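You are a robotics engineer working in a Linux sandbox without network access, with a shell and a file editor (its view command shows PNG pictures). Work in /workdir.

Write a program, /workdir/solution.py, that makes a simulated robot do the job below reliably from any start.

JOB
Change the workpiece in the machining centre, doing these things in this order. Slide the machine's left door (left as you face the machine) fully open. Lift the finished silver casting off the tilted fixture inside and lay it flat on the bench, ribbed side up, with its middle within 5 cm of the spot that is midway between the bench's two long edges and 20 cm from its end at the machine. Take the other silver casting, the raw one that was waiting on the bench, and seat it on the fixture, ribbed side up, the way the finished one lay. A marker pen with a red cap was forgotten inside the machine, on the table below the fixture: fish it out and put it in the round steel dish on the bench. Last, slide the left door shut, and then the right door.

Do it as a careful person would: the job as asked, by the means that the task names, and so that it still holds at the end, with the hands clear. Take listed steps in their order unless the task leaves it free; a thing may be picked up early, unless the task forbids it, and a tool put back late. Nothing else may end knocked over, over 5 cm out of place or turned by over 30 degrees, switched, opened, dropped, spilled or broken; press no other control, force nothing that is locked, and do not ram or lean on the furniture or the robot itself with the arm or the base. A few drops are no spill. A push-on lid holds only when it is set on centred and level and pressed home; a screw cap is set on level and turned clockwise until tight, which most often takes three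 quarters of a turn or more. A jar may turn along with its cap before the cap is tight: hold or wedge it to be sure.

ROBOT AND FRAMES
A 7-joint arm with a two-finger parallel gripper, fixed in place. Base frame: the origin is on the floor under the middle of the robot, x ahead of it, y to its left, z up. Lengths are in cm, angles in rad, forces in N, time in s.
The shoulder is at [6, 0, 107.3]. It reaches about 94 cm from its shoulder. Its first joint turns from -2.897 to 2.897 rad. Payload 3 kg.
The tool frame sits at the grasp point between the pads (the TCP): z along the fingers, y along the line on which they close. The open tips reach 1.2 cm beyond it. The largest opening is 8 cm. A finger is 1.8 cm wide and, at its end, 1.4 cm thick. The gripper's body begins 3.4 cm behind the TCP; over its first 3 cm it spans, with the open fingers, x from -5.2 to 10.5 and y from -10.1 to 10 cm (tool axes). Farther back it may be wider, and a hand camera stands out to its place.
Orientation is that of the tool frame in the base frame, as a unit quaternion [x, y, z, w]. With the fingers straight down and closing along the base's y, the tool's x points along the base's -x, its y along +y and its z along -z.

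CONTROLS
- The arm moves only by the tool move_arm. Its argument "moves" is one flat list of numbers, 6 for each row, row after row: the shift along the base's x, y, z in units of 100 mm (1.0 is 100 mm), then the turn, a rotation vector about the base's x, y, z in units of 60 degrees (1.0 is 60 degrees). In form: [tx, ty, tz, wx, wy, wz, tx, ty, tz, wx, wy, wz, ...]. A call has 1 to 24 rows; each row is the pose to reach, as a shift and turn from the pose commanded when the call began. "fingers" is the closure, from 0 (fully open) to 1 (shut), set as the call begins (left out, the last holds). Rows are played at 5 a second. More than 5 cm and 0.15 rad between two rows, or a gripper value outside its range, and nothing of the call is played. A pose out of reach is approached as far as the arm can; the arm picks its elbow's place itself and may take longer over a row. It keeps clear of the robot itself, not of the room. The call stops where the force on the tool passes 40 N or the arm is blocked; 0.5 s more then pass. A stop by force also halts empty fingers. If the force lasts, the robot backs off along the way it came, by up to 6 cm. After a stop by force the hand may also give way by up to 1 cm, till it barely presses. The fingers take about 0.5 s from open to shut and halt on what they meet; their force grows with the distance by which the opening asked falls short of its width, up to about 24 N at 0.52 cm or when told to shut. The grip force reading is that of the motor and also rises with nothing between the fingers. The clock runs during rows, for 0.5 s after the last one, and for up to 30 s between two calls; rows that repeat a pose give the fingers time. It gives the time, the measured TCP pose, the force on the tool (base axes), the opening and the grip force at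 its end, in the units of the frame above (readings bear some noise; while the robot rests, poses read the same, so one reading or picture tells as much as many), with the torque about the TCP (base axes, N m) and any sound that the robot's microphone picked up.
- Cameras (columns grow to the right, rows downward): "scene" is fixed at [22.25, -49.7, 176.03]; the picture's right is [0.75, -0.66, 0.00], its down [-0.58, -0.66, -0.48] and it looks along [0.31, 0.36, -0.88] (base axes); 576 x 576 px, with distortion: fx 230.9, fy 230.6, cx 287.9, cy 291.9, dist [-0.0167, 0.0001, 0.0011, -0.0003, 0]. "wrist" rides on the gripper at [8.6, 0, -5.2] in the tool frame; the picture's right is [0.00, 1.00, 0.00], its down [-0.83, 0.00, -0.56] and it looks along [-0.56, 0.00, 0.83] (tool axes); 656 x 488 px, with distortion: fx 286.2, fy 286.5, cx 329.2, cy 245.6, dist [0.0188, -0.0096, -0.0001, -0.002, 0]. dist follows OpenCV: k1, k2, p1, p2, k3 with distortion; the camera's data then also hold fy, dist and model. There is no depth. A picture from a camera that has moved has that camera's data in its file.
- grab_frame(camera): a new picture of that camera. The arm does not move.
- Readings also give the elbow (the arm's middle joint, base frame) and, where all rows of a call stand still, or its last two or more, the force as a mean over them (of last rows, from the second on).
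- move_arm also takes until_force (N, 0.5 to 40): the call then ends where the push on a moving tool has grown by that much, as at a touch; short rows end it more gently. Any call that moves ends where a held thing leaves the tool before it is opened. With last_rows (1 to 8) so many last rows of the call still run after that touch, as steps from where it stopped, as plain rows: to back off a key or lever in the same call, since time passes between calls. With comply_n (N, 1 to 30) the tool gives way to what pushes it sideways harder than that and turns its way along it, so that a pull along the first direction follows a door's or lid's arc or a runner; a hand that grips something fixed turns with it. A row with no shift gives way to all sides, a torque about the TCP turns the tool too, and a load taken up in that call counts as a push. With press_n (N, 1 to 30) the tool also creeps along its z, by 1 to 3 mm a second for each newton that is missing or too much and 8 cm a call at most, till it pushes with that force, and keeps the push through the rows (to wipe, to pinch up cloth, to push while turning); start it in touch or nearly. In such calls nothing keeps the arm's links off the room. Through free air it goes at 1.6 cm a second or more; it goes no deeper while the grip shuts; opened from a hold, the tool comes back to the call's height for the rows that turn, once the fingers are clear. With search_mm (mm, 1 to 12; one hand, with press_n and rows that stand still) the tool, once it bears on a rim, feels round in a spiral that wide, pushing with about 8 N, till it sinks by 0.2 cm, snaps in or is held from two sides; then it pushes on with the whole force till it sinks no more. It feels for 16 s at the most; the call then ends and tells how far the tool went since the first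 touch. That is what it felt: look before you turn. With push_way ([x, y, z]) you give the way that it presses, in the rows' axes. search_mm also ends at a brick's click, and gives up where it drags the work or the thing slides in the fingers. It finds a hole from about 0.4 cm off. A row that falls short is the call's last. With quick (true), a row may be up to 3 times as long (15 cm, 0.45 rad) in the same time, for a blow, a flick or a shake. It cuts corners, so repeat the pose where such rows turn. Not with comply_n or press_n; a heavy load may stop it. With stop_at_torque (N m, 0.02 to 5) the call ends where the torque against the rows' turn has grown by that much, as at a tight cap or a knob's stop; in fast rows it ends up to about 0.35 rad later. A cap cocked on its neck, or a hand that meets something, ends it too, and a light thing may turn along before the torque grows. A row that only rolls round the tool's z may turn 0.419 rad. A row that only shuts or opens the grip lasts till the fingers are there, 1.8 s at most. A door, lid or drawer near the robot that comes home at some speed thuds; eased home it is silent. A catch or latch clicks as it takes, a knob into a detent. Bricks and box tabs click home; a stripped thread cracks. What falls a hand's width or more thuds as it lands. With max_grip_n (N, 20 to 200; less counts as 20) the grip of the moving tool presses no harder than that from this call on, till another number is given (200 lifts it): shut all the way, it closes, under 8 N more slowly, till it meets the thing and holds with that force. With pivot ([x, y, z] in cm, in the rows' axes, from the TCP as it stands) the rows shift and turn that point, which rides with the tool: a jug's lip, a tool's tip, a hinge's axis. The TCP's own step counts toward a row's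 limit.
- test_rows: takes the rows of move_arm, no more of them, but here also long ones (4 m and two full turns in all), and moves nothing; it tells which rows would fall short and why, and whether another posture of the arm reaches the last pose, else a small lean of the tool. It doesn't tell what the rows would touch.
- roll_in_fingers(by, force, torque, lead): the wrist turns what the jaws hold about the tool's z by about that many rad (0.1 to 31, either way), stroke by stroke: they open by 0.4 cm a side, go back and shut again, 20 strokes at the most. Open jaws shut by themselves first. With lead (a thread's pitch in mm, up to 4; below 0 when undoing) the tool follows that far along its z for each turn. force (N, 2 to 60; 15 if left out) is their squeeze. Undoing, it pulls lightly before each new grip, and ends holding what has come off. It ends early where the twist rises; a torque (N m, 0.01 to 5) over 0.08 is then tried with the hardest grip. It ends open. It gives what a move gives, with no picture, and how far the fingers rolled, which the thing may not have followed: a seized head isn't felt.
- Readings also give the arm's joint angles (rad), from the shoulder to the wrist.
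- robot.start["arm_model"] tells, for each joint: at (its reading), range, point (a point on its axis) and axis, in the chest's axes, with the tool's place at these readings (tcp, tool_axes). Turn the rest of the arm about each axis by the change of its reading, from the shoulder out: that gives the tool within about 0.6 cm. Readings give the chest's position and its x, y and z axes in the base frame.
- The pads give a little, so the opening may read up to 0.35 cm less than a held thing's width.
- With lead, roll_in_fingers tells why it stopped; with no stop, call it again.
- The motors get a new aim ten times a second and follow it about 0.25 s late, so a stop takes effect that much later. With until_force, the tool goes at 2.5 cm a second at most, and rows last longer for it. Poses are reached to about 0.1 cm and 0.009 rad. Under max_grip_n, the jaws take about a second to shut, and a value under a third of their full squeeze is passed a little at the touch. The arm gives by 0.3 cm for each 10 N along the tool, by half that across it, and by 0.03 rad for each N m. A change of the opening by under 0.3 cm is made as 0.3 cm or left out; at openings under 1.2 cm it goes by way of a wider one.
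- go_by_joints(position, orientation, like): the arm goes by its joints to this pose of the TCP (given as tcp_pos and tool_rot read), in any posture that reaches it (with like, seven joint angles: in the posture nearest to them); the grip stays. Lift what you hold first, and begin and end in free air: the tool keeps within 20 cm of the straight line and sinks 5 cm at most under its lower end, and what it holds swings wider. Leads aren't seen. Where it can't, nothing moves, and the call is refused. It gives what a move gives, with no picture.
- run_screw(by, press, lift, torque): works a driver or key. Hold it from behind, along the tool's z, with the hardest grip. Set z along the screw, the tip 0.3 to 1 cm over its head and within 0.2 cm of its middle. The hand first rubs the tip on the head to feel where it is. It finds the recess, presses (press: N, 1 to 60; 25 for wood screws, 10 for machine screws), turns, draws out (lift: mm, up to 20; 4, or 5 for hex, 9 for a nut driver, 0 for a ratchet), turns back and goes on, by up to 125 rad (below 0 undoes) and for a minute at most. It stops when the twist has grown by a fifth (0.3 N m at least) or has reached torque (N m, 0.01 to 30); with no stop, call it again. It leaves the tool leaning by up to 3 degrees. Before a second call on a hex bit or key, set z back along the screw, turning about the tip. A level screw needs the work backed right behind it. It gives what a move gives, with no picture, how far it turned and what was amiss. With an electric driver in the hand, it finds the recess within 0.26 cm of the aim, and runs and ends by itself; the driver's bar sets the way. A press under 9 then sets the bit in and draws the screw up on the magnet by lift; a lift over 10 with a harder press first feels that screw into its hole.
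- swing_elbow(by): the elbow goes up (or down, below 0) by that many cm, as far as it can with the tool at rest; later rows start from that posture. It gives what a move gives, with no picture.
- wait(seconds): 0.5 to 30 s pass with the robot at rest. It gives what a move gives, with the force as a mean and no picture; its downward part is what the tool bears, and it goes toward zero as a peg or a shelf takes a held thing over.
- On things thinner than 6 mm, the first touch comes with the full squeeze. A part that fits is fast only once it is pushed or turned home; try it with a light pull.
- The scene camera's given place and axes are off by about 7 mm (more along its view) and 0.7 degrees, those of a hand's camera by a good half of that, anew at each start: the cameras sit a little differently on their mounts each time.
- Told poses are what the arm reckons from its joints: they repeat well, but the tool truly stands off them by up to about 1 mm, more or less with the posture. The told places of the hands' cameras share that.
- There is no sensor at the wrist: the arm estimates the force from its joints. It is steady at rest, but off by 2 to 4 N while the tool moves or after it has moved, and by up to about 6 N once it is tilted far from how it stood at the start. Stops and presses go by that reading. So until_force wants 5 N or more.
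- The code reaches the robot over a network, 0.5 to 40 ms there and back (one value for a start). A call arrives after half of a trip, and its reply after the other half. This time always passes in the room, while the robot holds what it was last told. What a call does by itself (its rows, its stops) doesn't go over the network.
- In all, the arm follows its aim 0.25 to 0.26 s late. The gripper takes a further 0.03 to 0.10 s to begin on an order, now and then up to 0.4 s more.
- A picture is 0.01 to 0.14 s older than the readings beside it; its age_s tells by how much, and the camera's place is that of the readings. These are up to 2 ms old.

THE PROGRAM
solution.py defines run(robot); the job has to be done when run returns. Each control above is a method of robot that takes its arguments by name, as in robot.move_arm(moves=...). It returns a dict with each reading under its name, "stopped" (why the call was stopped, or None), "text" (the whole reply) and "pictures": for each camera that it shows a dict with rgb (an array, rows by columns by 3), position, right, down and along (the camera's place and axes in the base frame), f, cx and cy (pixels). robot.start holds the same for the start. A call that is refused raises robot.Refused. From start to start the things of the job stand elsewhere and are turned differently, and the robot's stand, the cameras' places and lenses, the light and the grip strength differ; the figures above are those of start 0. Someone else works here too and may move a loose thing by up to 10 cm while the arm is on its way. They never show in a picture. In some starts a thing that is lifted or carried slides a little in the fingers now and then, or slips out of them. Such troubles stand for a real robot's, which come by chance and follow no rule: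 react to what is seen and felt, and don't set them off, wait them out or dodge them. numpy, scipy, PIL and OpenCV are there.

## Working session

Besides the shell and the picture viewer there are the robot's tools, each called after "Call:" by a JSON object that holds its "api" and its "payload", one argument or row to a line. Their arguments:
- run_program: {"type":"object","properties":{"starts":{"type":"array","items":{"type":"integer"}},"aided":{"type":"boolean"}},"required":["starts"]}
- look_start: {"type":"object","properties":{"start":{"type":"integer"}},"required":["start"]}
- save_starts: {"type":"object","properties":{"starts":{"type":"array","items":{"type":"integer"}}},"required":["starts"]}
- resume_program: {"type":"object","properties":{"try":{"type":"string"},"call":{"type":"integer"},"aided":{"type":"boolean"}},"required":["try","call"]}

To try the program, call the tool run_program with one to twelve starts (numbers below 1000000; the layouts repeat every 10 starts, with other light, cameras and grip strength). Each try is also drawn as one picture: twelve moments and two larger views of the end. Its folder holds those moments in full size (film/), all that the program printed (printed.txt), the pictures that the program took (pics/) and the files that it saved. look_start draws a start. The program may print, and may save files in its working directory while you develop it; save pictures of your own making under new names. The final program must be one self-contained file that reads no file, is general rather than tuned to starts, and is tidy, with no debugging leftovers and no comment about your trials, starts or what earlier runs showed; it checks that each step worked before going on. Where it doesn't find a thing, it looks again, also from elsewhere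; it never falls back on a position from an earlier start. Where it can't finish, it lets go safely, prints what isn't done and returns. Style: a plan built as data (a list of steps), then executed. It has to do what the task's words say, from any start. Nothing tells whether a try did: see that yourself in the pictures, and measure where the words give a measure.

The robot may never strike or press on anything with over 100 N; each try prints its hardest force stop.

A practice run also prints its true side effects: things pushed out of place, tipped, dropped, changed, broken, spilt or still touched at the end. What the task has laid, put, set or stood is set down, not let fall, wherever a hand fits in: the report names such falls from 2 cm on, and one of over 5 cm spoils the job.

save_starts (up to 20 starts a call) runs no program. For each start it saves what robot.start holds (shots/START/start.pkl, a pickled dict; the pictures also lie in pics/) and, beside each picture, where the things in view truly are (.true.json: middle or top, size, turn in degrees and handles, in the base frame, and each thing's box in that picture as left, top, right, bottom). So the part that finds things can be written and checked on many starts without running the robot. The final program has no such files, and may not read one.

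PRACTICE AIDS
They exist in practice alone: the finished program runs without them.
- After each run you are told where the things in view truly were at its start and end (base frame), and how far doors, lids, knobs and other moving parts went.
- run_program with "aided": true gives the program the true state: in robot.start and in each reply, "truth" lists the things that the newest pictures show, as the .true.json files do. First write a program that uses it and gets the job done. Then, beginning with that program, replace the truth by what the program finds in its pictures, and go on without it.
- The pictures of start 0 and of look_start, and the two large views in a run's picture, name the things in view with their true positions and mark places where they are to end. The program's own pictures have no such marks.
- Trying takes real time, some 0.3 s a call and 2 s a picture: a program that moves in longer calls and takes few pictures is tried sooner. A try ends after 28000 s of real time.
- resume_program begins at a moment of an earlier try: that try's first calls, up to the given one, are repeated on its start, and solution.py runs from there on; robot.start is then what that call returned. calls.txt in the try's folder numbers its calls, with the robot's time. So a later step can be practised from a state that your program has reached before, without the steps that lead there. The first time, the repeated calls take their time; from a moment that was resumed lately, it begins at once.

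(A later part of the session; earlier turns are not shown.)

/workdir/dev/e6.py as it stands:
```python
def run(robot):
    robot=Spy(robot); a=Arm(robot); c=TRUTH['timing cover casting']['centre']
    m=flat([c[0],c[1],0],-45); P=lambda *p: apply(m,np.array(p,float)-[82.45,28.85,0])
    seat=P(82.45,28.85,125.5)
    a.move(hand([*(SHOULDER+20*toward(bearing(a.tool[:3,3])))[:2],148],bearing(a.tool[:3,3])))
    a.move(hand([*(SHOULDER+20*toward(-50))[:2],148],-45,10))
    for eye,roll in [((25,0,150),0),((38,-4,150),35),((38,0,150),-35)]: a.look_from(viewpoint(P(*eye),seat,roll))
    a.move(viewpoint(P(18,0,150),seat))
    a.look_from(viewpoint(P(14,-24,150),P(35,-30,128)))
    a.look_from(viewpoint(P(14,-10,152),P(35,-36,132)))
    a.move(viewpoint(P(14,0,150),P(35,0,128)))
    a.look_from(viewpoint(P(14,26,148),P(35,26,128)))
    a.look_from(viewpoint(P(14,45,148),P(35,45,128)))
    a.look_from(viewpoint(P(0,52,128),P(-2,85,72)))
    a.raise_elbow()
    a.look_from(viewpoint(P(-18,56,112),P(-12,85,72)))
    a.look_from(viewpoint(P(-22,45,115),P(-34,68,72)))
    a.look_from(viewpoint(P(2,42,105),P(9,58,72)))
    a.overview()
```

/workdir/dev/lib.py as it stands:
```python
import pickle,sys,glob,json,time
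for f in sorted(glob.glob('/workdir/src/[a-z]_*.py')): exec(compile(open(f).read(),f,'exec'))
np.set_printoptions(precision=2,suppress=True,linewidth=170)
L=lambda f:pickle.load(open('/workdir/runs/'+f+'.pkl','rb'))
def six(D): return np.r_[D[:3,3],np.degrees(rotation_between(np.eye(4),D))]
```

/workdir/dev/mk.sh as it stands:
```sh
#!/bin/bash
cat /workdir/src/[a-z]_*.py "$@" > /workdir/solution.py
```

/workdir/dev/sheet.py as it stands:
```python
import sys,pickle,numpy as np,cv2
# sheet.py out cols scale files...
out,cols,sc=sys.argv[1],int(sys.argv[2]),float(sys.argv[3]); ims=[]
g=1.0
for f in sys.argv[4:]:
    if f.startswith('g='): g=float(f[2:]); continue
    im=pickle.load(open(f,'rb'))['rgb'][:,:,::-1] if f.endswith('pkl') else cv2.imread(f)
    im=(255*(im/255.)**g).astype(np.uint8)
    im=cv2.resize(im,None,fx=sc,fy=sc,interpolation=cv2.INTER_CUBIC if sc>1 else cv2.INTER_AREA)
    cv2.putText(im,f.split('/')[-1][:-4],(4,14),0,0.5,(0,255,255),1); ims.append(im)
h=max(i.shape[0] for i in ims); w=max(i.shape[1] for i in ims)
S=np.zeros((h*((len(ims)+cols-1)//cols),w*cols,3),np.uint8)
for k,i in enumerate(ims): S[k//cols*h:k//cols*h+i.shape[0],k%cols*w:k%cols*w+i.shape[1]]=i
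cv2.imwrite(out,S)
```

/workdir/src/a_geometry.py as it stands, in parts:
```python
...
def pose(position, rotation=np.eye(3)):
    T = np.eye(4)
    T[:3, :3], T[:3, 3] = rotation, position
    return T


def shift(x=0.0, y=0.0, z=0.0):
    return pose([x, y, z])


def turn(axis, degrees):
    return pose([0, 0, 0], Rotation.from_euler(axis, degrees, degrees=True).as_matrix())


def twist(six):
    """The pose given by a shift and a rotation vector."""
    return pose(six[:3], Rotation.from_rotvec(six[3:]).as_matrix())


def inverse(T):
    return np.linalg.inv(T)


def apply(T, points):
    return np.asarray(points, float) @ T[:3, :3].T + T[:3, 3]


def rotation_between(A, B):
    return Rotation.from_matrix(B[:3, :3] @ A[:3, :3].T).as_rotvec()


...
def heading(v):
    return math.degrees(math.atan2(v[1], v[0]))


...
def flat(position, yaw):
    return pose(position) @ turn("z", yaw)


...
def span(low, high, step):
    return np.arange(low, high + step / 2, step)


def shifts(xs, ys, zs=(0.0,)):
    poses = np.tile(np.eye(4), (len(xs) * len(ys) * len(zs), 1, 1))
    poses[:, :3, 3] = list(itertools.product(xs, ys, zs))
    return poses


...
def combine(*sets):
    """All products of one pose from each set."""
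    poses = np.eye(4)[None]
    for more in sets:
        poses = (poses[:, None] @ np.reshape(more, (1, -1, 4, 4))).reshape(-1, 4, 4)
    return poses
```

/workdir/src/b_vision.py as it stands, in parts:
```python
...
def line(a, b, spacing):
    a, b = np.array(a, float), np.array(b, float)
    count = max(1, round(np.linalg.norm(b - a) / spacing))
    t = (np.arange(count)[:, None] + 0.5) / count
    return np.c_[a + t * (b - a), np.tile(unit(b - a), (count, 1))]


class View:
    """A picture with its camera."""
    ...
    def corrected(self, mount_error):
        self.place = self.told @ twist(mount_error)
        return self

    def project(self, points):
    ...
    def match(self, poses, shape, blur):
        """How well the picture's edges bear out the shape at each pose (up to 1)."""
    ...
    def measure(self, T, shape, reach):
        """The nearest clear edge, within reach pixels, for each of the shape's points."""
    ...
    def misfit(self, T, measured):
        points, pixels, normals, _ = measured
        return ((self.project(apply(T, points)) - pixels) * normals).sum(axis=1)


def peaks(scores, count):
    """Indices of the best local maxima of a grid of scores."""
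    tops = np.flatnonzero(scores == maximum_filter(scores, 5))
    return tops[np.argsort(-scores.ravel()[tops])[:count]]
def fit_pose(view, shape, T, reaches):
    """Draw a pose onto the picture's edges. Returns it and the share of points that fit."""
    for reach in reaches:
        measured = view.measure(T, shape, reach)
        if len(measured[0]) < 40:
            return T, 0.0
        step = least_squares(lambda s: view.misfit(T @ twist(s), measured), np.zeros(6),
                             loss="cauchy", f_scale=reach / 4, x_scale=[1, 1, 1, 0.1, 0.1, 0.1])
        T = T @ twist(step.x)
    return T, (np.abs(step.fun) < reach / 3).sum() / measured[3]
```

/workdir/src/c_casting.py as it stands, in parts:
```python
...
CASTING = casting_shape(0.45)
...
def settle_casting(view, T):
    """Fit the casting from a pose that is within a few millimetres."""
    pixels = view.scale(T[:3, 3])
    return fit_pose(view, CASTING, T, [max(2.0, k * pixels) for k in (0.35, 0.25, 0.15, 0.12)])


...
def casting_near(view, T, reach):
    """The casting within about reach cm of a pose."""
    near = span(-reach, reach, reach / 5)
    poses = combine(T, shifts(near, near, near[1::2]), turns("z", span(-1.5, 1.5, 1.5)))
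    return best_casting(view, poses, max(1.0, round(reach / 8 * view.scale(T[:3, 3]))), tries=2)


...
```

```bash
cd /workdir/dev && cat > hooks.py <<'EOF'

# ======== development hooks (not part of the final program)
import pickle as _pk, time as _tm
np.set_printoptions(precision=2,suppress=True,linewidth=200)
TRUTH={}
_log=open('log.txt','w',buffering=1)
def LOG(*a): print(*a,file=_log)
def six(D): return np.r_[D[:3,3],np.degrees(rotation_between(np.eye(4),D))]
class Spy:
    def __init__(s,r): s.r=r; s.start=r.start; s.Refused=r.Refused; s.n=0; s.arm=None; s.job=None; s.last=r.start; s.note(r.start)
    def note(s,r):
        for t in r.get('truth') or []:
            o=TRUTH.get(t['name'])
            if o and 'centre' in t and t['name'] in ('raw timing cover','marker pen','chip dish','timing cover casting') and (np.linalg.norm(np.subtract(o['centre'],t['centre']))>0.15): LOG('      truth:',t['name'],t['centre'],t.get('yaw'),t.get('tilt'))
            TRUTH[t['name']]=t
    def __getattr__(s,name):
        f=getattr(s.r,name)
        def g(**k):
            r=f(**k); s.n+=1; s.note(r)
            if name=='grab_frame':
                p=dict(r['pictures'][k['camera']]); p['truth']=dict(TRUTH); p['width']=s.last['gripper_width']
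                p['T']=pose(s.last['tcp_pos'],Rotation.from_quat(s.last['tool_rot']).as_matrix()); p['mount']=None if s.arm is None else s.arm.mount_error
                p['machine']=getattr(s.job,'machine',None)
                _pk.dump(p,open('%s%03d.pkl'%(k['camera'][0],s.n),'wb')); LOG('  #%d picture'%s.n)
            elif 'tcp_pos' in r:
                s.last=r
                LOG('  #%d %s t=%.1f'%(s.n,name[:5],r['time']),r['tcp_pos'],'F',r['force'],'w',r['gripper_width'],'q',np.array(r['joint angles']),'el',np.round(r['elbow']),(r['stopped'] or '')[:70],' '.join(l for l in r['text'].split('\n') if 'sound' in l or 'heard' in l))
            return r
        return g
EOF
./mk.sh hooks.py e6.py; rm -rf ../runs/008_*
```

```text
(no output)
```

Call:
{"api": "run_program", "payload": {
  "starts": [2],
  "aided": true
}}

```text
start 2: the program ran to its end; ended at 45 s after 39 calls; force stops 0; side effects: cover doesn't lie flat; picture: runs/009_start2/film.png
truly, at the start (base frame, cm): left machine door middle [62.4, 13.1, 145.3], slid to 0.0 (shut 0.0, open 44.8); timing cover casting middle [78.7, -30.8, 125.5], turned -135.0 degrees; robot bench top [36.4, 112.1, 72.0], turned -135.0 degrees; raw timing cover middle [24.2, 80.7, 73.5], turned 39.0 degrees; fixture seat top [79.3, -31.5, 124.3], turned -135.0 degrees; marker pen middle [61.9, -24.0, 92.9], turned -86.0 degrees; chip dish middle [47.4, 41.7, 74.1], turned -135.0 degrees; right machine door middle [-8.3, -57.6, 145.3], slid to 44.8 (shut 0.0, open 44.8)
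truly, at the end (base frame, cm): left machine door middle [62.4, 13.1, 145.3], slid to 0.0 (shut 0.0, open 44.8); timing cover casting middle [78.7, -30.8, 125.5], turned -135.0 degrees; raw timing cover middle [24.2, 80.7, 73.5], turned 39.0 degrees; fixture seat top [79.3, -31.5, 124.3], turned -135.0 degrees; marker pen middle [61.9, -24.0, 92.9], turned -86.0 degrees; chip dish middle [47.4, 41.7, 74.1], turned -135.0 degrees; right machine door middle [-8.3, -57.6, 145.3], slid to 44.8 (shut 0.0, open 44.8); swarf curl middle [46.5, 40.0, 75.0], turned -51.0 degrees; swarf curl middle [47.0, 42.4, 75.0], turned -35.0 degrees; swarf curl middle [44.0, 41.2, 73.9], turned -128.0 degrees; swarf curl middle [45.0, 40.3, 73.9], turned -137.0 degrees; swarf curl middle [45.9, 39.3, 73.9], turned -132.0 degrees; swarf curl middle [48.9, 43.0, 75.0], turned -57.0 degrees; swarf curl middle [46.9, 38.4, 73.9], turned -128.0 degrees; swarf curl middle [45.9, 43.2, 73.9], turned -132.0 degrees; swarf curl middle [46.9, 42.2, 73.9], turned -128.0 degrees
truly, parts that move: left machine door slides from 0 (shut) to 448 (open) mm: 0 at the start, 0 to 0 on the way, 0 at the end; right machine door slides from 0 (shut) to 448 (open) mm: 448 at the start, 448 to 448 on the way, 448 at the end; front fixture clamp turns from 0 (shut) to 72 (open) degrees: 72 at the start, 72 to 72 on the way, 72 at the end; single block key slides from 0 (shut) to 3 (open) mm: -0 at the start, -0 to -0 on the way, -0 at the end; buzzer off key slides from 0 (shut) to 3 (open) mm: -0 at the start, -0 to -0 on the way, -0 at the end; times hundred key slides from 0 (shut) to 3 (open) mm: -0 at the start, -0 to -0 on the way, -0 at the end; power on button slides from 0 (shut) to 3 (open) mm: -0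 at the start, -0 to -0 on the way, -0 at the end; position page key slides from 0 (shut) to 3 (open) mm: -0 at the start, -0 to -0 on the way, -0 at the end
```

```bash
cd /workdir/runs/009_start2; cat log.txt; python3 ../../dev/sheet.py ../../v/a.png 3 0.8 g=0.7 w*.pkl
```

```text
  #1 move_ t=1.7 [21.6, 12.5, 147.94] F [0.8, 1.2, -1.4] w 8.0 q [ 0.84 -0.65 -0.06  1.51 -0.04  2.28  0.08] el [ -2. -10. 137.]  
  #2 move_ t=4.7 [18.83, -15.33, 148.0] F [0.5, -0.4, -0.4] w 8.0 q [ 0.33 -0.9  -0.25  1.59 -0.45  2.27  0.64] el [-12.  -8. 133.]  
  #3 move_ t=6.6 [26.93, -13.54, 152.5] F [2.2, 1.7, 0.6] w 8.0 q [ 0.57 -1.12 -0.19  1.87 -0.68  1.68  0.41] el [-14. -15. 128.]  
  #4 wait t=7.6 [27.0, -13.6, 152.5] F [0.0, 2.5, 0.6] w 8.0 q [ 0.57 -1.12 -0.2   1.87 -0.68  1.68  0.41] el [-14. -15. 128.]  
  #5 picture
  #6 move_ t=9.0 [32.89, -27.27, 150.93] F [-0.5, 1.6, 1.1] w 8.0 q [ 0.7  -1.11 -0.58  1.69 -0.51  1.53  0.56] el [-10. -20. 128.]  
  #7 wait t=10.0 [32.87, -27.27, 150.95] F [-0.5, 1.6, 1.7] w 8.0 q [ 0.7  -1.11 -0.58  1.69 -0.51  1.53  0.56] el [-10. -20. 128.]  
  #8 picture
  #9 move_ t=12.4 [36.8, -18.54, 150.76] F [0.0, 0.9, 0.0] w 8.0 q [ 0.72 -1.   -0.36  1.87 -0.95  1.59 -0.17] el [ -9. -17. 131.]  
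  #10 wait t=13.4 [36.8, -18.55, 150.76] F [0.2, 1.2, 0.0] w 8.0 q [ 0.72 -1.   -0.36  1.87 -0.95  1.59 -0.17] el [ -9. -17. 131.]  
  #11 picture
  #12 move_ t=15.2 [21.74, -8.99, 152.73] F [0.7, 1.1, 0.2] w 8.0 q [ 0.52 -1.18 -0.06  1.9  -0.64  1.75  0.5 ] el [-16. -13. 127.]  
  #13 move_ t=17.4 [-2.27, -28.45, 148.19] F [-0.3, 1.7, -0.5] w 8.0 q [ 0.19 -1.16 -0.29  1.51 -0.9   2.36  0.32] el [-19.  -7. 127.]  
  #14 wait t=18.4 [-2.25, -28.44, 148.19] F [0.4, 1.5, -0.3] w 8.0 q [ 0.18 -1.16 -0.28  1.52 -0.9   2.36  0.32] el [-19.  -7. 127.]  
  #15 picture
  #16 move_ t=20.1 [1.82, -19.93, 152.74] F [1.6, 0.3, -2.2] w 8.0 q [-0.07 -1.06 -0.07  1.66 -0.96  2.27  0.84] el [-18.   1. 130.]  
  #17 wait t=21.2 [1.8, -19.93, 152.73] F [1.5, 0.4, -2.1] w 8.0 q [-0.07 -1.06 -0.07  1.66 -0.95  2.27  0.84] el [-18.   1. 130.]  
  #18 picture
  #19 move_ t=23.5 [16.84, -9.68, 147.99] F [-0.3, -0.1, -0.7] w 8.0 q [ 0.26 -1.01 -0.08  1.73 -0.43  2.19  0.7 ] el [-16.  -6. 131.]  
  #20 move_ t=25.4 [35.28, 8.57, 146.51] F [1.8, -0.9, -0.2] w 8.0 q [ 0.23 -0.59  0.17  1.65 -0.28  1.91  1.05] el [ -5.  -1. 138.]  
  #21 wait t=26.5 [35.27, 8.54, 146.47] F [1.1, 0.1, 0.1] w 8.0 q [ 0.23 -0.6   0.17  1.65 -0.28  1.91  1.05] el [ -5.  -1. 138.]  
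  #22 picture
  #23 move_ t=28.8 [48.74, 21.98, 146.55] F [0.9, 0.7, -0.7] w 8.0 q [ 0.23 -0.01  0.43  1.08 -0.42  1.98  1.26] el [ 12.   5. 139.]  
  #24 wait t=29.8 [48.74, 21.98, 146.55] F [1.0, 0.6, -0.6] w 8.0 q [ 0.23 -0.01  0.43  1.08 -0.42  1.98  1.26] el [ 12.   5. 139.]  
  #25 picture
  #26 move_ t=33.9 [42.88, 50.7, 123.71] F [-2.3, 1.9, -1.4] w 8.0 q [ 0.41  0.17  0.6   1.49 -0.12  1.4   0.16] el [ 15.   9. 137.]  
  #27 wait t=34.9 [42.88, 50.71, 123.72] F [-2.3, 1.9, -1.6] w 8.0 q [ 0.41  0.17  0.6   1.49 -0.12  1.4   0.16] el [ 15.   9. 137.]  
  #28 picture
  #29 swing t=35.8 [42.88, 50.71, 123.72] F [-2.3, 2.0, -1.4] w 8.0 q [ 0.41  0.17  0.6   1.49 -0.12  1.4   0.16] el [ 15.   9. 137.]  
  #30 move_ t=37.5 [34.76, 64.66, 108.84] F [-0.5, 0.4, -0.9] w 8.0 q [ 0.72  0.45  0.56  1.53 -0.41  1.08  0.81] el [ 18.  17. 133.]  
  #31 wait t=38.5 [34.82, 64.6, 108.8] F [-0.7, -1.0, -0.7] w 8.0 q [ 0.72  0.45  0.56  1.53 -0.41  1.08  0.81] el [ 18.  16. 133.]  
  #32 picture
  #33 move_ t=40.3 [19.07, 63.22, 110.9] F [-0.8, 0.5, -1.4] w 8.0 q [ 0.67  0.28  0.78  1.73 -0.24  1.1   0.25] el [ 14.  13. 136.]  
  #34 wait t=41.3 [19.04, 63.27, 110.91] F [-2.7, 1.2, -1.1] w 8.0 q [ 0.67  0.28  0.78  1.73 -0.24  1.09  0.25] el [ 14.  13. 136.]  
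  #35 picture
  #36 move_ t=43.8 [39.47, 38.62, 100.41] F [-1.0, 0.7, -1.3] w 8.0 q [ 0.33 -0.06  0.53  2.33  0.01  0.81  0.49] el [ 10.   6. 139.]  
  #37 wait t=44.8 [39.42, 38.62, 100.42] F [0.3, 0.0, -1.6] w 8.0 q [ 0.33 -0.06  0.53  2.33  0.01  0.81  0.49] el [ 10.   6. 139.]  
  #38 picture
  #39 picture
```

View /workdir/v/a.png

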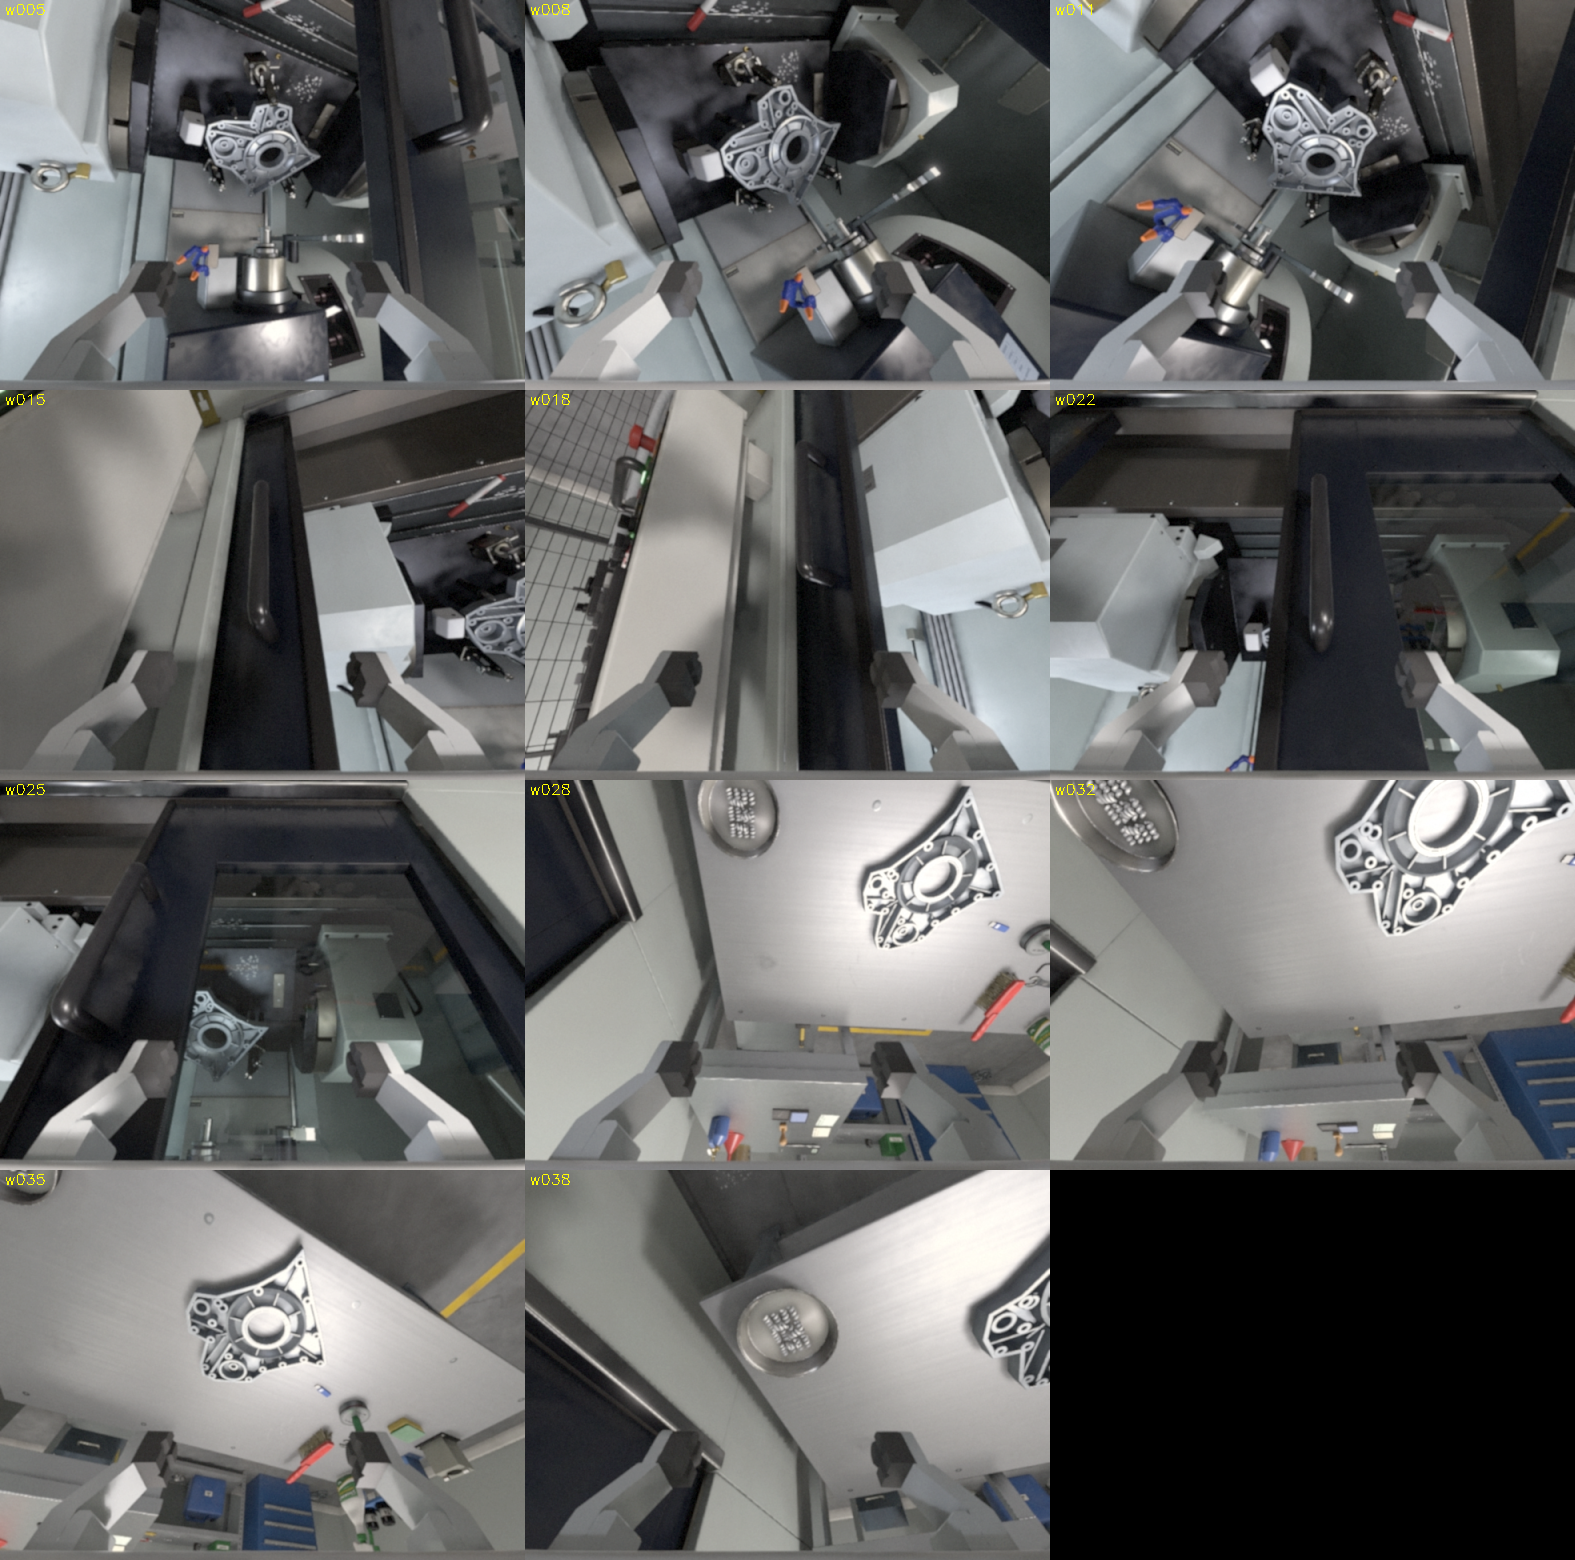

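Call:
{"api": "run_program", "payload": {
  "starts": [5,11,14,18],
  "aided": true
}}

```text
start 5: the program ran to its end; ended at 45 s after 39 calls; force stops 0; side effects: cover doesn't lie flat; picture: runs/010_start5/film.png
truly, at the start (base frame, cm): left machine door middle [62.4, 13.1, 145.3], slid to 0.0 (shut 0.0, open 44.8); timing cover casting middle [78.7, -30.8, 125.5], turned -135.0 degrees; robot bench top [36.4, 112.1, 72.0], turned -135.0 degrees; raw timing cover middle [19.1, 77.2, 73.5], turned -135.0 degrees; fixture seat top [79.3, -31.5, 124.3], turned -135.0 degrees; marker pen middle [62.6, -21.0, 92.9], turned -114.0 degrees; chip dish middle [47.4, 41.7, 74.1], turned -135.0 degrees; right machine door middle [-8.3, -57.6, 145.3], slid to 44.8 (shut 0.0, open 44.8)
truly, at the end (base frame, cm): left machine door middle [62.4, 13.1, 145.3], slid to 0.0 (shut 0.0, open 44.8); timing cover casting middle [78.7, -30.8, 125.5], turned -135.0 degrees; raw timing cover middle [19.1, 77.2, 73.5], turned -135.0 degrees; fixture seat top [79.3, -31.5, 124.3], turned -135.0 degrees; marker pen middle [62.6, -21.0, 92.9], turned -114.0 degrees; chip dish middle [47.4, 41.7, 74.1], turned -135.0 degrees; right machine door middle [-8.3, -57.6, 145.3], slid to 44.8 (shut 0.0, open 44.8); swarf curl middle [46.5, 40.0, 75.0], turned -51.0 degrees; swarf curl middle [47.0, 42.4, 75.0], turned -35.0 degrees; swarf curl middle [44.0, 41.2, 73.9], turned -128.0 degrees; swarf curl middle [45.0, 40.3, 73.9], turned -137.0 degrees; swarf curl middle [45.9, 39.3, 73.9], turned -132.0 degrees; swarf curl middle [48.9, 43.0, 75.0], turned -57.0 degrees; swarf curl middle [46.9, 38.4, 73.9], turned -128.0 degrees; swarf curl middle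 [45.9, 43.2, 73.9], turned -132.0 degrees; swarf curl middle [46.9, 42.2, 73.9], turned -128.0 degrees
truly, parts that move: left machine door slides from 0 (shut) to 448 (open) mm: 0 at the start, 0 to 0 on the way, 0 at the end; right machine door slides from 0 (shut) to 448 (open) mm: 448 at the start, 448 to 448 on the way, 448 at the end; front fixture clamp turns from 0 (shut) to 72 (open) degrees: 72 at the start, 72 to 72 on the way, 72 at the end; single block key slides from 0 (shut) to 3 (open) mm: -0 at the start, -0 to -0 on the way, -0 at the end; position page key slides from 0 (shut) to 3 (open) mm: -0 at the start, -0 to -0 on the way, -0 at the end; letter o key slides from 0 (shut) to 3 (open) mm: -0 at the start, -0 to -0 on the way, -0 at the end; letter l key slides from 0 (shut) to 3 (open) mm: -0 at the start, -0 to -0 on the way, -0 at the end; letter f key slides from 0 (shut) to 3 (open) mm: -0 at the start, -0 to -0 on the way, -0 at the end

start 11: the program ran to its end; ended at 43 s after 39 calls; force stops 0; side effects: cover doesn't lie flat; picture: runs/010_start11/film.png
truly, at the start (base frame, cm): left machine door middle [62.4, 6.0, 145.3], slid to 0.0 (shut 0.0, open 44.8); timing cover casting middle [78.7, -37.9, 125.5], turned -135.0 degrees; robot bench top [36.4, 105.0, 72.0], turned -135.0 degrees; raw timing cover middle [26.0, 75.8, 73.5], turned -49.0 degrees; fixture seat top [79.3, -38.6, 124.3], turned -135.0 degrees; marker pen middle [55.6, -36.8, 92.9], turned -2.0 degrees; chip dish middle [47.4, 34.6, 74.1], turned -135.0 degrees; right machine door middle [-8.3, -64.7, 145.3], slid to 44.8 (shut 0.0, open 44.8)
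truly, at the end (base frame, cm): left machine door middle [62.4, 6.0, 145.3], slid to 0.0 (shut 0.0, open 44.8); timing cover casting middle [78.7, -37.9, 125.5], turned -135.0 degrees; raw timing cover middle [26.0, 75.8, 73.5], turned -49.0 degrees; fixture seat top [79.3, -38.6, 124.3], turned -135.0 degrees; marker pen middle [55.6, -36.8, 92.9], turned -2.0 degrees; chip dish middle [47.4, 34.6, 74.1], turned -135.0 degrees; right machine door middle [-8.3, -64.7, 145.3], slid to 44.8 (shut 0.0, open 44.8); swarf curl middle [46.5, 32.9, 75.0], turned -51.0 degrees; swarf curl middle [47.0, 35.4, 75.0], turned -35.0 degrees; swarf curl middle [44.0, 34.2, 73.9], turned -128.0 degrees; swarf curl middle [45.0, 33.2, 73.9], turned -137.0 degrees; swarf curl middle [45.9, 32.3, 73.9], turned -132.0 degrees; swarf curl middle [48.9, 35.9, 75.0], turned -57.0 degrees; swarf curl middle [46.9, 31.3, 73.9], turned -128.0 degrees; swarf curl middle [45.9, 36.1, 73.9], turned -132.0 degrees; swarf curl middle [46.9, 35.1, 73.9], turned -128.0 degrees
truly, parts that move: left machine door slides from 0 (shut) to 448 (open) mm: 0 at the start, 0 to 0 on the way, 0 at the end; right machine door slides from 0 (shut) to 448 (open) mm: 448 at the start, 448 to 448 on the way, 448 at the end; front fixture clamp turns from 0 (shut) to 72 (open) degrees: 72 at the start, 72 to 72 on the way, 72 at the end; single block key slides from 0 (shut) to 3 (open) mm: -0 at the start, -0 to -0 on the way, -0 at the end; buzzer off key slides from 0 (shut) to 3 (open) mm: -0 at the start, -0 to -0 on the way, -0 at the end; position page key slides from 0 (shut) to 3 (open) mm: -0 at the start, -0 to -0 on the way, -0 at the end; letter o key slides from 0 (shut) to 3 (open) mm: -0 at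 the start, -0 to -0 on the way, -0 at the end; letter l key slides from 0 (shut) to 3 (open) mm: -0 at the start, -0 to -0 on the way, -0 at the end

start 14: the program ran to its end; ended at 42 s after 39 calls; force stops 0; side effects: cover doesn't lie flat; picture: runs/010_start14/film.png
truly, at the start (base frame, cm): left machine door middle [62.4, 13.1, 145.3], slid to 0.0 (shut 0.0, open 44.8); timing cover casting middle [78.7, -30.8, 125.5], turned -135.0 degrees; robot bench top [36.4, 112.1, 72.0], turned -135.0 degrees; raw timing cover middle [19.1, 77.2, 73.5], turned -135.0 degrees; fixture seat top [79.3, -31.5, 124.3], turned -135.0 degrees; marker pen middle [69.9, -16.8, 92.9], turned 178.0 degrees; chip dish middle [47.4, 41.7, 74.1], turned -135.0 degrees; right machine door middle [-8.3, -57.6, 145.3], slid to 44.8 (shut 0.0, open 44.8); front fixture clamp middle [61.2, -23.5, 117.7], turned to 72.0 degrees (shut 0.0, open 72.0); front piston rod middle [62.3, -25.6, 111.7], slid to 1.33 (shut 0.0, open 1.3)
truly, at the end (base frame, cm): left machine door middle [62.4, 13.1, 145.3], slid to 0.0 (shut 0.0, open 44.8); timing cover casting middle [78.7, -30.8, 125.5], turned -135.0 degrees; raw timing cover middle [19.1, 77.2, 73.5], turned -135.0 degrees; fixture seat top [79.3, -31.5, 124.3], turned -135.0 degrees; marker pen middle [69.9, -16.8, 92.9], turned 178.0 degrees; chip dish middle [47.4, 41.7, 74.1], turned -135.0 degrees; right machine door middle [-8.3, -57.6, 145.3], slid to 44.8 (shut 0.0, open 44.8); swarf curl middle [46.5, 40.0, 75.0], turned -51.0 degrees; swarf curl middle [46.9, 42.4, 75.0], turned -35.0 degrees; swarf curl middle [44.0, 41.3, 73.9], turned -127.0 degrees; swarf curl middle [45.0, 40.3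, 73.9], turned -137.0 degrees; swarf curl middle [45.9, 39.3, 73.9], turned -132.0 degrees; swarf curl middle [48.9, 43.0, 75.0], turned -57.0 degrees; swarf curl middle [46.9, 38.4, 73.9], turned -127.0 degrees; swarf curl middle [45.9, 43.2, 73.9], turned -132.0 degrees; swarf curl middle [46.9, 42.2, 73.9], turned -127.0 degrees
truly, parts that move: left machine door slides from 0 (shut) to 448 (open) mm: 0 at the start, 0 to 0 on the way, 0 at the end; right machine door slides from 0 (shut) to 448 (open) mm: 448 at the start, 448 to 448 on the way, 448 at the end; front fixture clamp turns from 0 (shut) to 72 (open) degrees: 72 at the start, 72 to 72 on the way, 72 at the end; front piston rod slides from 0 (shut) to 13 (open) mm: 13.3 at the start, 13.3 to 13.3 on the way, 13.3 at the end; single block key slides from 0 (shut) to 3 (open) mm: -0 at the start, -0 to -0 on the way, -0 at the end; position page key slides from 0 (shut) to 3 (open) mm: -0 at the start, -0 to -0 on the way, -0 at the end; letter o key slides from 0 (shut) to 3 (open) mm: -0 at the start, -0 to -0 on the way, -0 at the end; letter l key slides from 0 (shut) to 3 (open) mm: -0 at the start, -0 to -0 on the way, -0 at the end

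start 18: the program ran to its end; ended at 45 s after 39 calls; force stops 0; side effects: cover doesn't lie flat; picture: runs/010_start18/film.png
truly, at the start (base frame, cm): left machine door middle [62.4, 6.0, 145.3], slid to 0.0 (shut 0.0, open 44.8); timing cover casting middle [78.7, -37.9, 125.5], turned -135.0 degrees; robot bench top [36.4, 105.0, 72.0], turned -135.0 degrees; raw timing cover middle [19.1, 70.1, 73.5], turned -135.0 degrees; fixture seat top [79.3, -38.6, 124.3], turned -135.0 degrees; marker pen middle [69.2, -24.8, 92.9], turned 127.0 degrees; chip dish middle [47.4, 34.6, 74.1], turned -135.0 degrees; right machine door middle [-8.3, -64.7, 145.3], slid to 44.8 (shut 0.0, open 44.8)
truly, at the end (base frame, cm): left machine door middle [62.4, 6.0, 145.3], slid to 0.0 (shut 0.0, open 44.8); timing cover casting middle [78.7, -37.9, 125.5], turned -135.0 degrees; raw timing cover middle [19.1, 70.1, 73.5], turned -135.0 degrees; fixture seat top [79.3, -38.6, 124.3], turned -135.0 degrees; marker pen middle [69.2, -24.8, 92.9], turned 127.0 degrees; chip dish middle [47.4, 34.6, 74.1], turned -135.0 degrees; right machine door middle [-8.3, -64.7, 145.3], slid to 44.8 (shut 0.0, open 44.8); swarf curl middle [46.5, 32.9, 75.0], turned -51.0 degrees; swarf curl middle [47.0, 35.4, 75.0], turned -35.0 degrees; swarf curl middle [44.0, 34.2, 73.9], turned -128.0 degrees; swarf curl middle [45.0, 33.2, 73.9], turned -137.0 degrees; swarf curl middle [45.9, 32.3, 73.9], turned -132.0 degrees; swarf curl middle [48.9, 35.9, 75.0], turned -57.0 degrees; swarf curl middle [46.9, 31.3, 73.9], turned -128.0 degrees; swarf curl middle [45.9, 36.1, 73.9], turned -132.0 degrees; swarf curl middle [46.9, 35.1, 73.9], turned -128.0 degrees
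truly, parts that move: left machine door slides from 0 (shut) to 448 (open) mm: 0 at the start, 0 to 0 on the way, 0 at the end; right machine door slides from 0 (shut) to 448 (open) mm: 448 at the start, 448 to 448 on the way, 448 at the end; front fixture clamp turns from 0 (shut) to 72 (open) degrees: 72 at the start, 72 to 72 on the way, 72 at the end; single block key slides from 0 (shut) to 3 (open) mm: -0 at the start, -0 to -0 on the way, -0 at the end; buzzer off key slides from 0 (shut) to 3 (open) mm: -0 at the start, -0 to -0 on the way, -0 at the end; times hundred key slides from 0 (shut) to 3 (open) mm: -0 at the start, -0 to -0 on the way, -0 at the end; power on button slides from 0 (shut) to 3 (open) mm: -0 at the start, -0 to -0 on the way, -0 at the end; position page key slides from 0 (shut) to 3 (open) mm: -0 at the start, -0 to -0 on the way, -0 at the end
```

```bash
cd /workdir && cat > src/d_machine.py <<'EOF'
# --------------------------------------------------------------- the machine
# Its frame lies on the floor under the fixture, with x into the machine and y to the left.

SEAT_HEIGHT, SEAT_TILT = 125.5, 35.0
SEAT = shift(z=SEAT_HEIGHT) @ turn("z", -90) @ turn("x", SEAT_TILT)
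MOUNT_SPREAD = np.array([0.5, 0.5, 0.5, 0.007, 0.007, 0.007])


def machine_under(casting):
    """The machine's frame, given the casting on its fixture."""
    return flat([*casting[:2, 3], 0], heading(casting[:3, 0]) + 90)


def survey(views, machine):
    """Fit the machine's place and the hand camera's mount to views of the seated casting."""
    def unpack(x):
        frame = machine @ flat([x[0], x[1], 0], x[2])
        for view in views:
            view.corrected(x[3:9] * MOUNT_SPREAD)
        return frame, frame @ SEAT @ twist(np.r_[0, 0, x[9] * 0.05, x[10:12] * 0.003, 0])

    def misfit(x):
        casting = unpack(x)[1]
        errors = np.concatenate([v.misfit(casting, m) for v, m in zip(views, measured)])
        return np.r_[np.sign(errors) * np.sqrt(np.log1p((errors / 0.5) ** 2)) / 3, x[3:]]

    x, fits = np.zeros(12), [casting_near(view, machine @ SEAT, 2.5)[0] for view in views]
    for _ in range(3):
        measured = [view.measure(T, CASTING, 2.0) for view, T in zip(views, fits)]
        x = least_squares(misfit, x).x
        fits = [unpack(x)[1]] * len(views)
    quality = min(view.share(fits[0], m, 0.7) for view, m in zip(views, measured))
    return unpack(x)[0], x[3:9] * MOUNT_SPREAD, quality


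EOF
python3 - <<'EOF'
import re
p='/workdir/src/b_vision.py'; s=open(p).read()
s=s.replace('''        return ((self.project(apply(T, points)) - pixels) * normals).sum(axis=1)
''','''        return ((self.project(apply(T, points)) - pixels) * normals).sum(axis=1)

    def share(self, T, measured, tolerance):
        """The share of the points in view that lie on an edge."""
        return (np.abs(self.misfit(T, measured)) < tolerance).sum() / max(measured[3], 1)
''')
s=s.replace("return T, (np.abs(step.fun) < reach / 3).sum() / measured[3]","return T, view.share(T, measured, reach / 3)")
open(p,'w').write(s)
EOF
cat > dev/t8.py <<'EOF'
exec(open('/workdir/dev/lib.py').read())
CAL={}
for r in ['009_start2','010_start5','010_start11','010_start14','010_start18']:
    ps=[L(r+'/w%03d'%i) for i in (5,8,11)]
    vs=[View(p,p['width']) for p in ps]
    c=np.array(ps[0]['truth']['timing cover casting']['centre'])
    m0=flat([c[0]+1,c[1]-1,0],-44)
    t=time.time()
    print([np.round(casting_near(v,m0@SEAT,2.5)[1],2) for v in vs])
    m,e,q=survey(vs,m0)
    print(r,m[:2,3]-c[:2],heading(m[:3,0]),e[:3],np.degrees(e[3:]),q,time.time()-t)
    for v in vs:
        T,q=settle_casting(v,m@SEAT); print('    ',six(inverse(flat([c[0],c[1],0],-45)@SEAT)@T),q)
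    CAL[r]=(m,e)
pickle.dump(CAL,open('/workdir/dev/cal.pkl','wb'))
EOF
python3 dev/t8.py
```

```text
[np.float64(0.49), np.float64(0.45), np.float64(0.46)]
009_start2 [ 0.2  -0.02] -45.16495469688107 [-0.04  0.02 -0.23] [-0.12  0.17  0.  ] 0.4820867379006914 1.395111322402954
     [-0.14  0.16 -0.14 -0.06 -0.62 -0.08] 0.4864864864864865
     [-0.15  0.14 -0.1  -0.15  0.19 -0.17] 0.45191703331238214
     [-0.14  0.12 -0.09 -0.11 -0.02 -0.13] 0.4657448145820239
[np.float64(0.67), np.float64(0.66), np.float64(0.67)]
010_start5 [-0.03 -0.03] -44.971610746568714 [ 0.01 -0.01  0.57] [-0.11  0.32 -0.21] 0.6631049654305469 1.1115455627441406
     [ 0.05  0.    0.01 -0.06  0.04  0.11] 0.661847894406034
     [ 0.03  0.01  0.02 -0.09  0.18 -0.01] 0.6580766813324953
     [ 0.06 -0.01  0.06 -0.09  0.05  0.02] 0.6731615336266499
[np.float64(0.67), np.float64(0.64), np.float64(0.66)]
010_start11 [-0.13  0.12] -44.75628780896771 [ 0.32 -0.25  0.37] [ 0.02 -0.04  0.  ] 0.6587052168447517 1.156479835510254
     [ 0.05 -0.19  0.2  -0.22 -0.04  0.21] 0.6681332495285983
     [ 0.01 -0.16  0.12 -0.16  0.2   0.29] 0.6367064739157763
     [ 0.03 -0.16  0.13 -0.05 -0.01  0.16] 0.6587052168447517
[np.float64(0.62), np.float64(0.61), np.float64(0.63)]
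010_start14 [-0.19  0.12] -44.81244223007752 [ 0.03 -0.12  0.42] [-0.26 -0.03 -0.12] 0.6304211187932118 1.2012763023376465
     [ 0.08 -0.22  0.16 -0.12  0.02  0.21] 0.6228786926461345
     [ 0.04 -0.17  0.13 -0.01  0.18  0.1 ] 0.6147077309868008
     [ 0.07 -0.2   0.18 -0.09  0.11  0.18] 0.6354494028912634
[np.float64(0.83), np.float64(0.84), np.float64(0.86)]
010_start18 [-0.1  -0.01] -44.953656193022205 [-0.53  0.32 -0.55] [-0.07  0.21 -0.32] 0.8290383406662476 1.0165486335754395
     [ 0.09 -0.04  0.06 -0.31  0.07  0.13] 0.8284098051539912
     [ 0.05 -0.05  0.05 -0.12  0.17  0.06] 0.84098051539912
     [ 0.09 -0.06  0.07 -0.19 -0.04  0.02] 0.8548082966687618
```

```bash
cd /workdir/runs/010_start18; python3 ../../dev/sheet.py ../../v/a.png 2 1.2 g=0.5 w015.pkl w018.pkl w022.pkl w025.pkl
```

```text
(no output)
```

View /workdir/v/a.png

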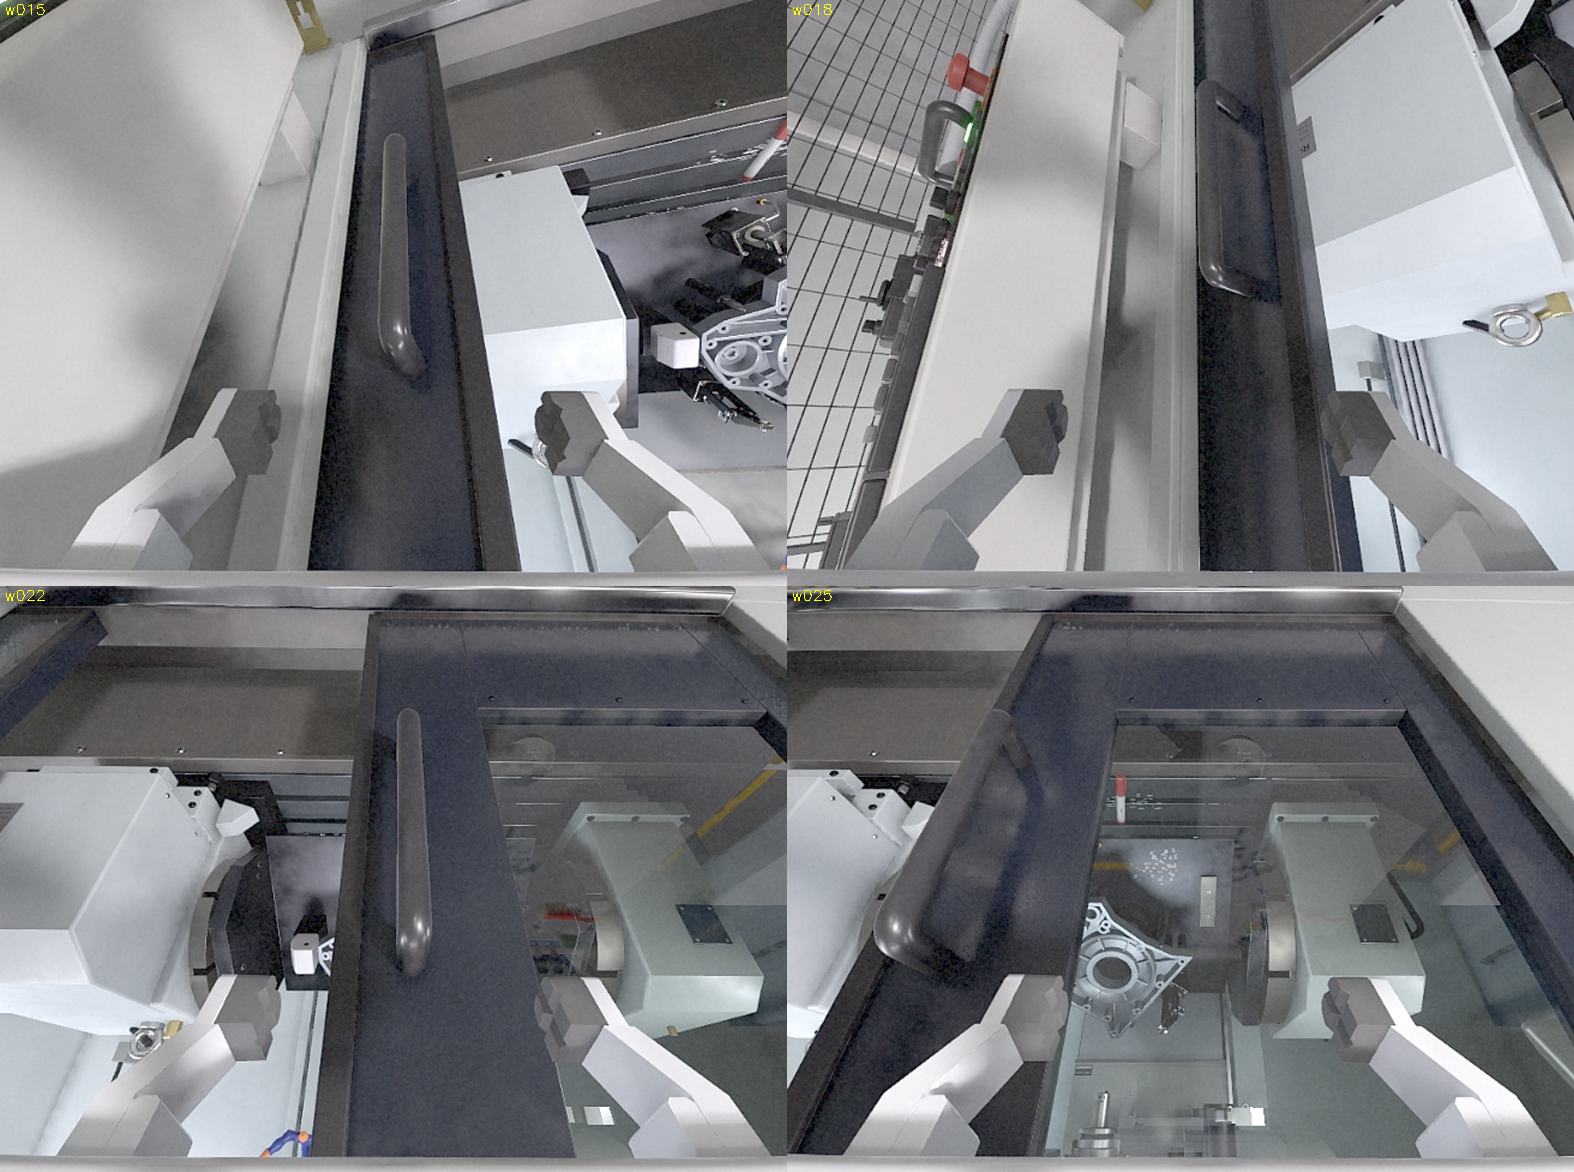

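```bash
cd /workdir && cat > dev/t9.py <<'EOF'
exec(open('/workdir/dev/lib.py').read())
CAL=pickle.load(open('/workdir/dev/cal.pkl','rb'))
def MF(r):
    c=L(r+'/w005')['truth']['timing cover casting']['centre']
    return flat([c[0],c[1],0],-45)@shift(-82.45,-28.85)
def V(r,i):
    p=L(r+'/w%03d'%i); return View(p,p['width']).corrected(CAL[r][1])
if __name__=='__main__':
  r='010_start18'; M=MF(r)
  sh=line((0,0,118),(0,0,139),1.0)
  ds=span(10,46,0.1); out=[]
  for us,ids in ((span(15,42,0.1),(22,25,5)),(span(-50,-20,0.1),(15,18,22))):
    P=combine(M,shifts(ds,us)); ch=[]
    for i in ids:
        v=V(r,i); s=v.match(P,sh,0.5).reshape(len(ds),len(us)); ch.append(np.clip(s,0,1))
    im=(np.dstack(ch)**0.7*255).astype(np.uint8)
    im=cv2.resize(im,None,fx=2.5,fy=2.5)
    for d in range(10,46,5): cv2.putText(im,str(d),(0,int((d-10)*25)+5),0,0.4,(255,255,255),1); im[int((d-10)*25),::6]=200
    for u in range(int(us[0]),int(us[-1]),5): cv2.putText(im,str(u),(int((u-us[0])*25),20),0,0.4,(255,255,255),1); im[::6,int((u-us[0])*25)]=200
    out.append(im)
  cv2.imwrite('/workdir/v/a.png',np.hstack(out))
EOF
python3 dev/t9.py
```

```text
(no output)
```

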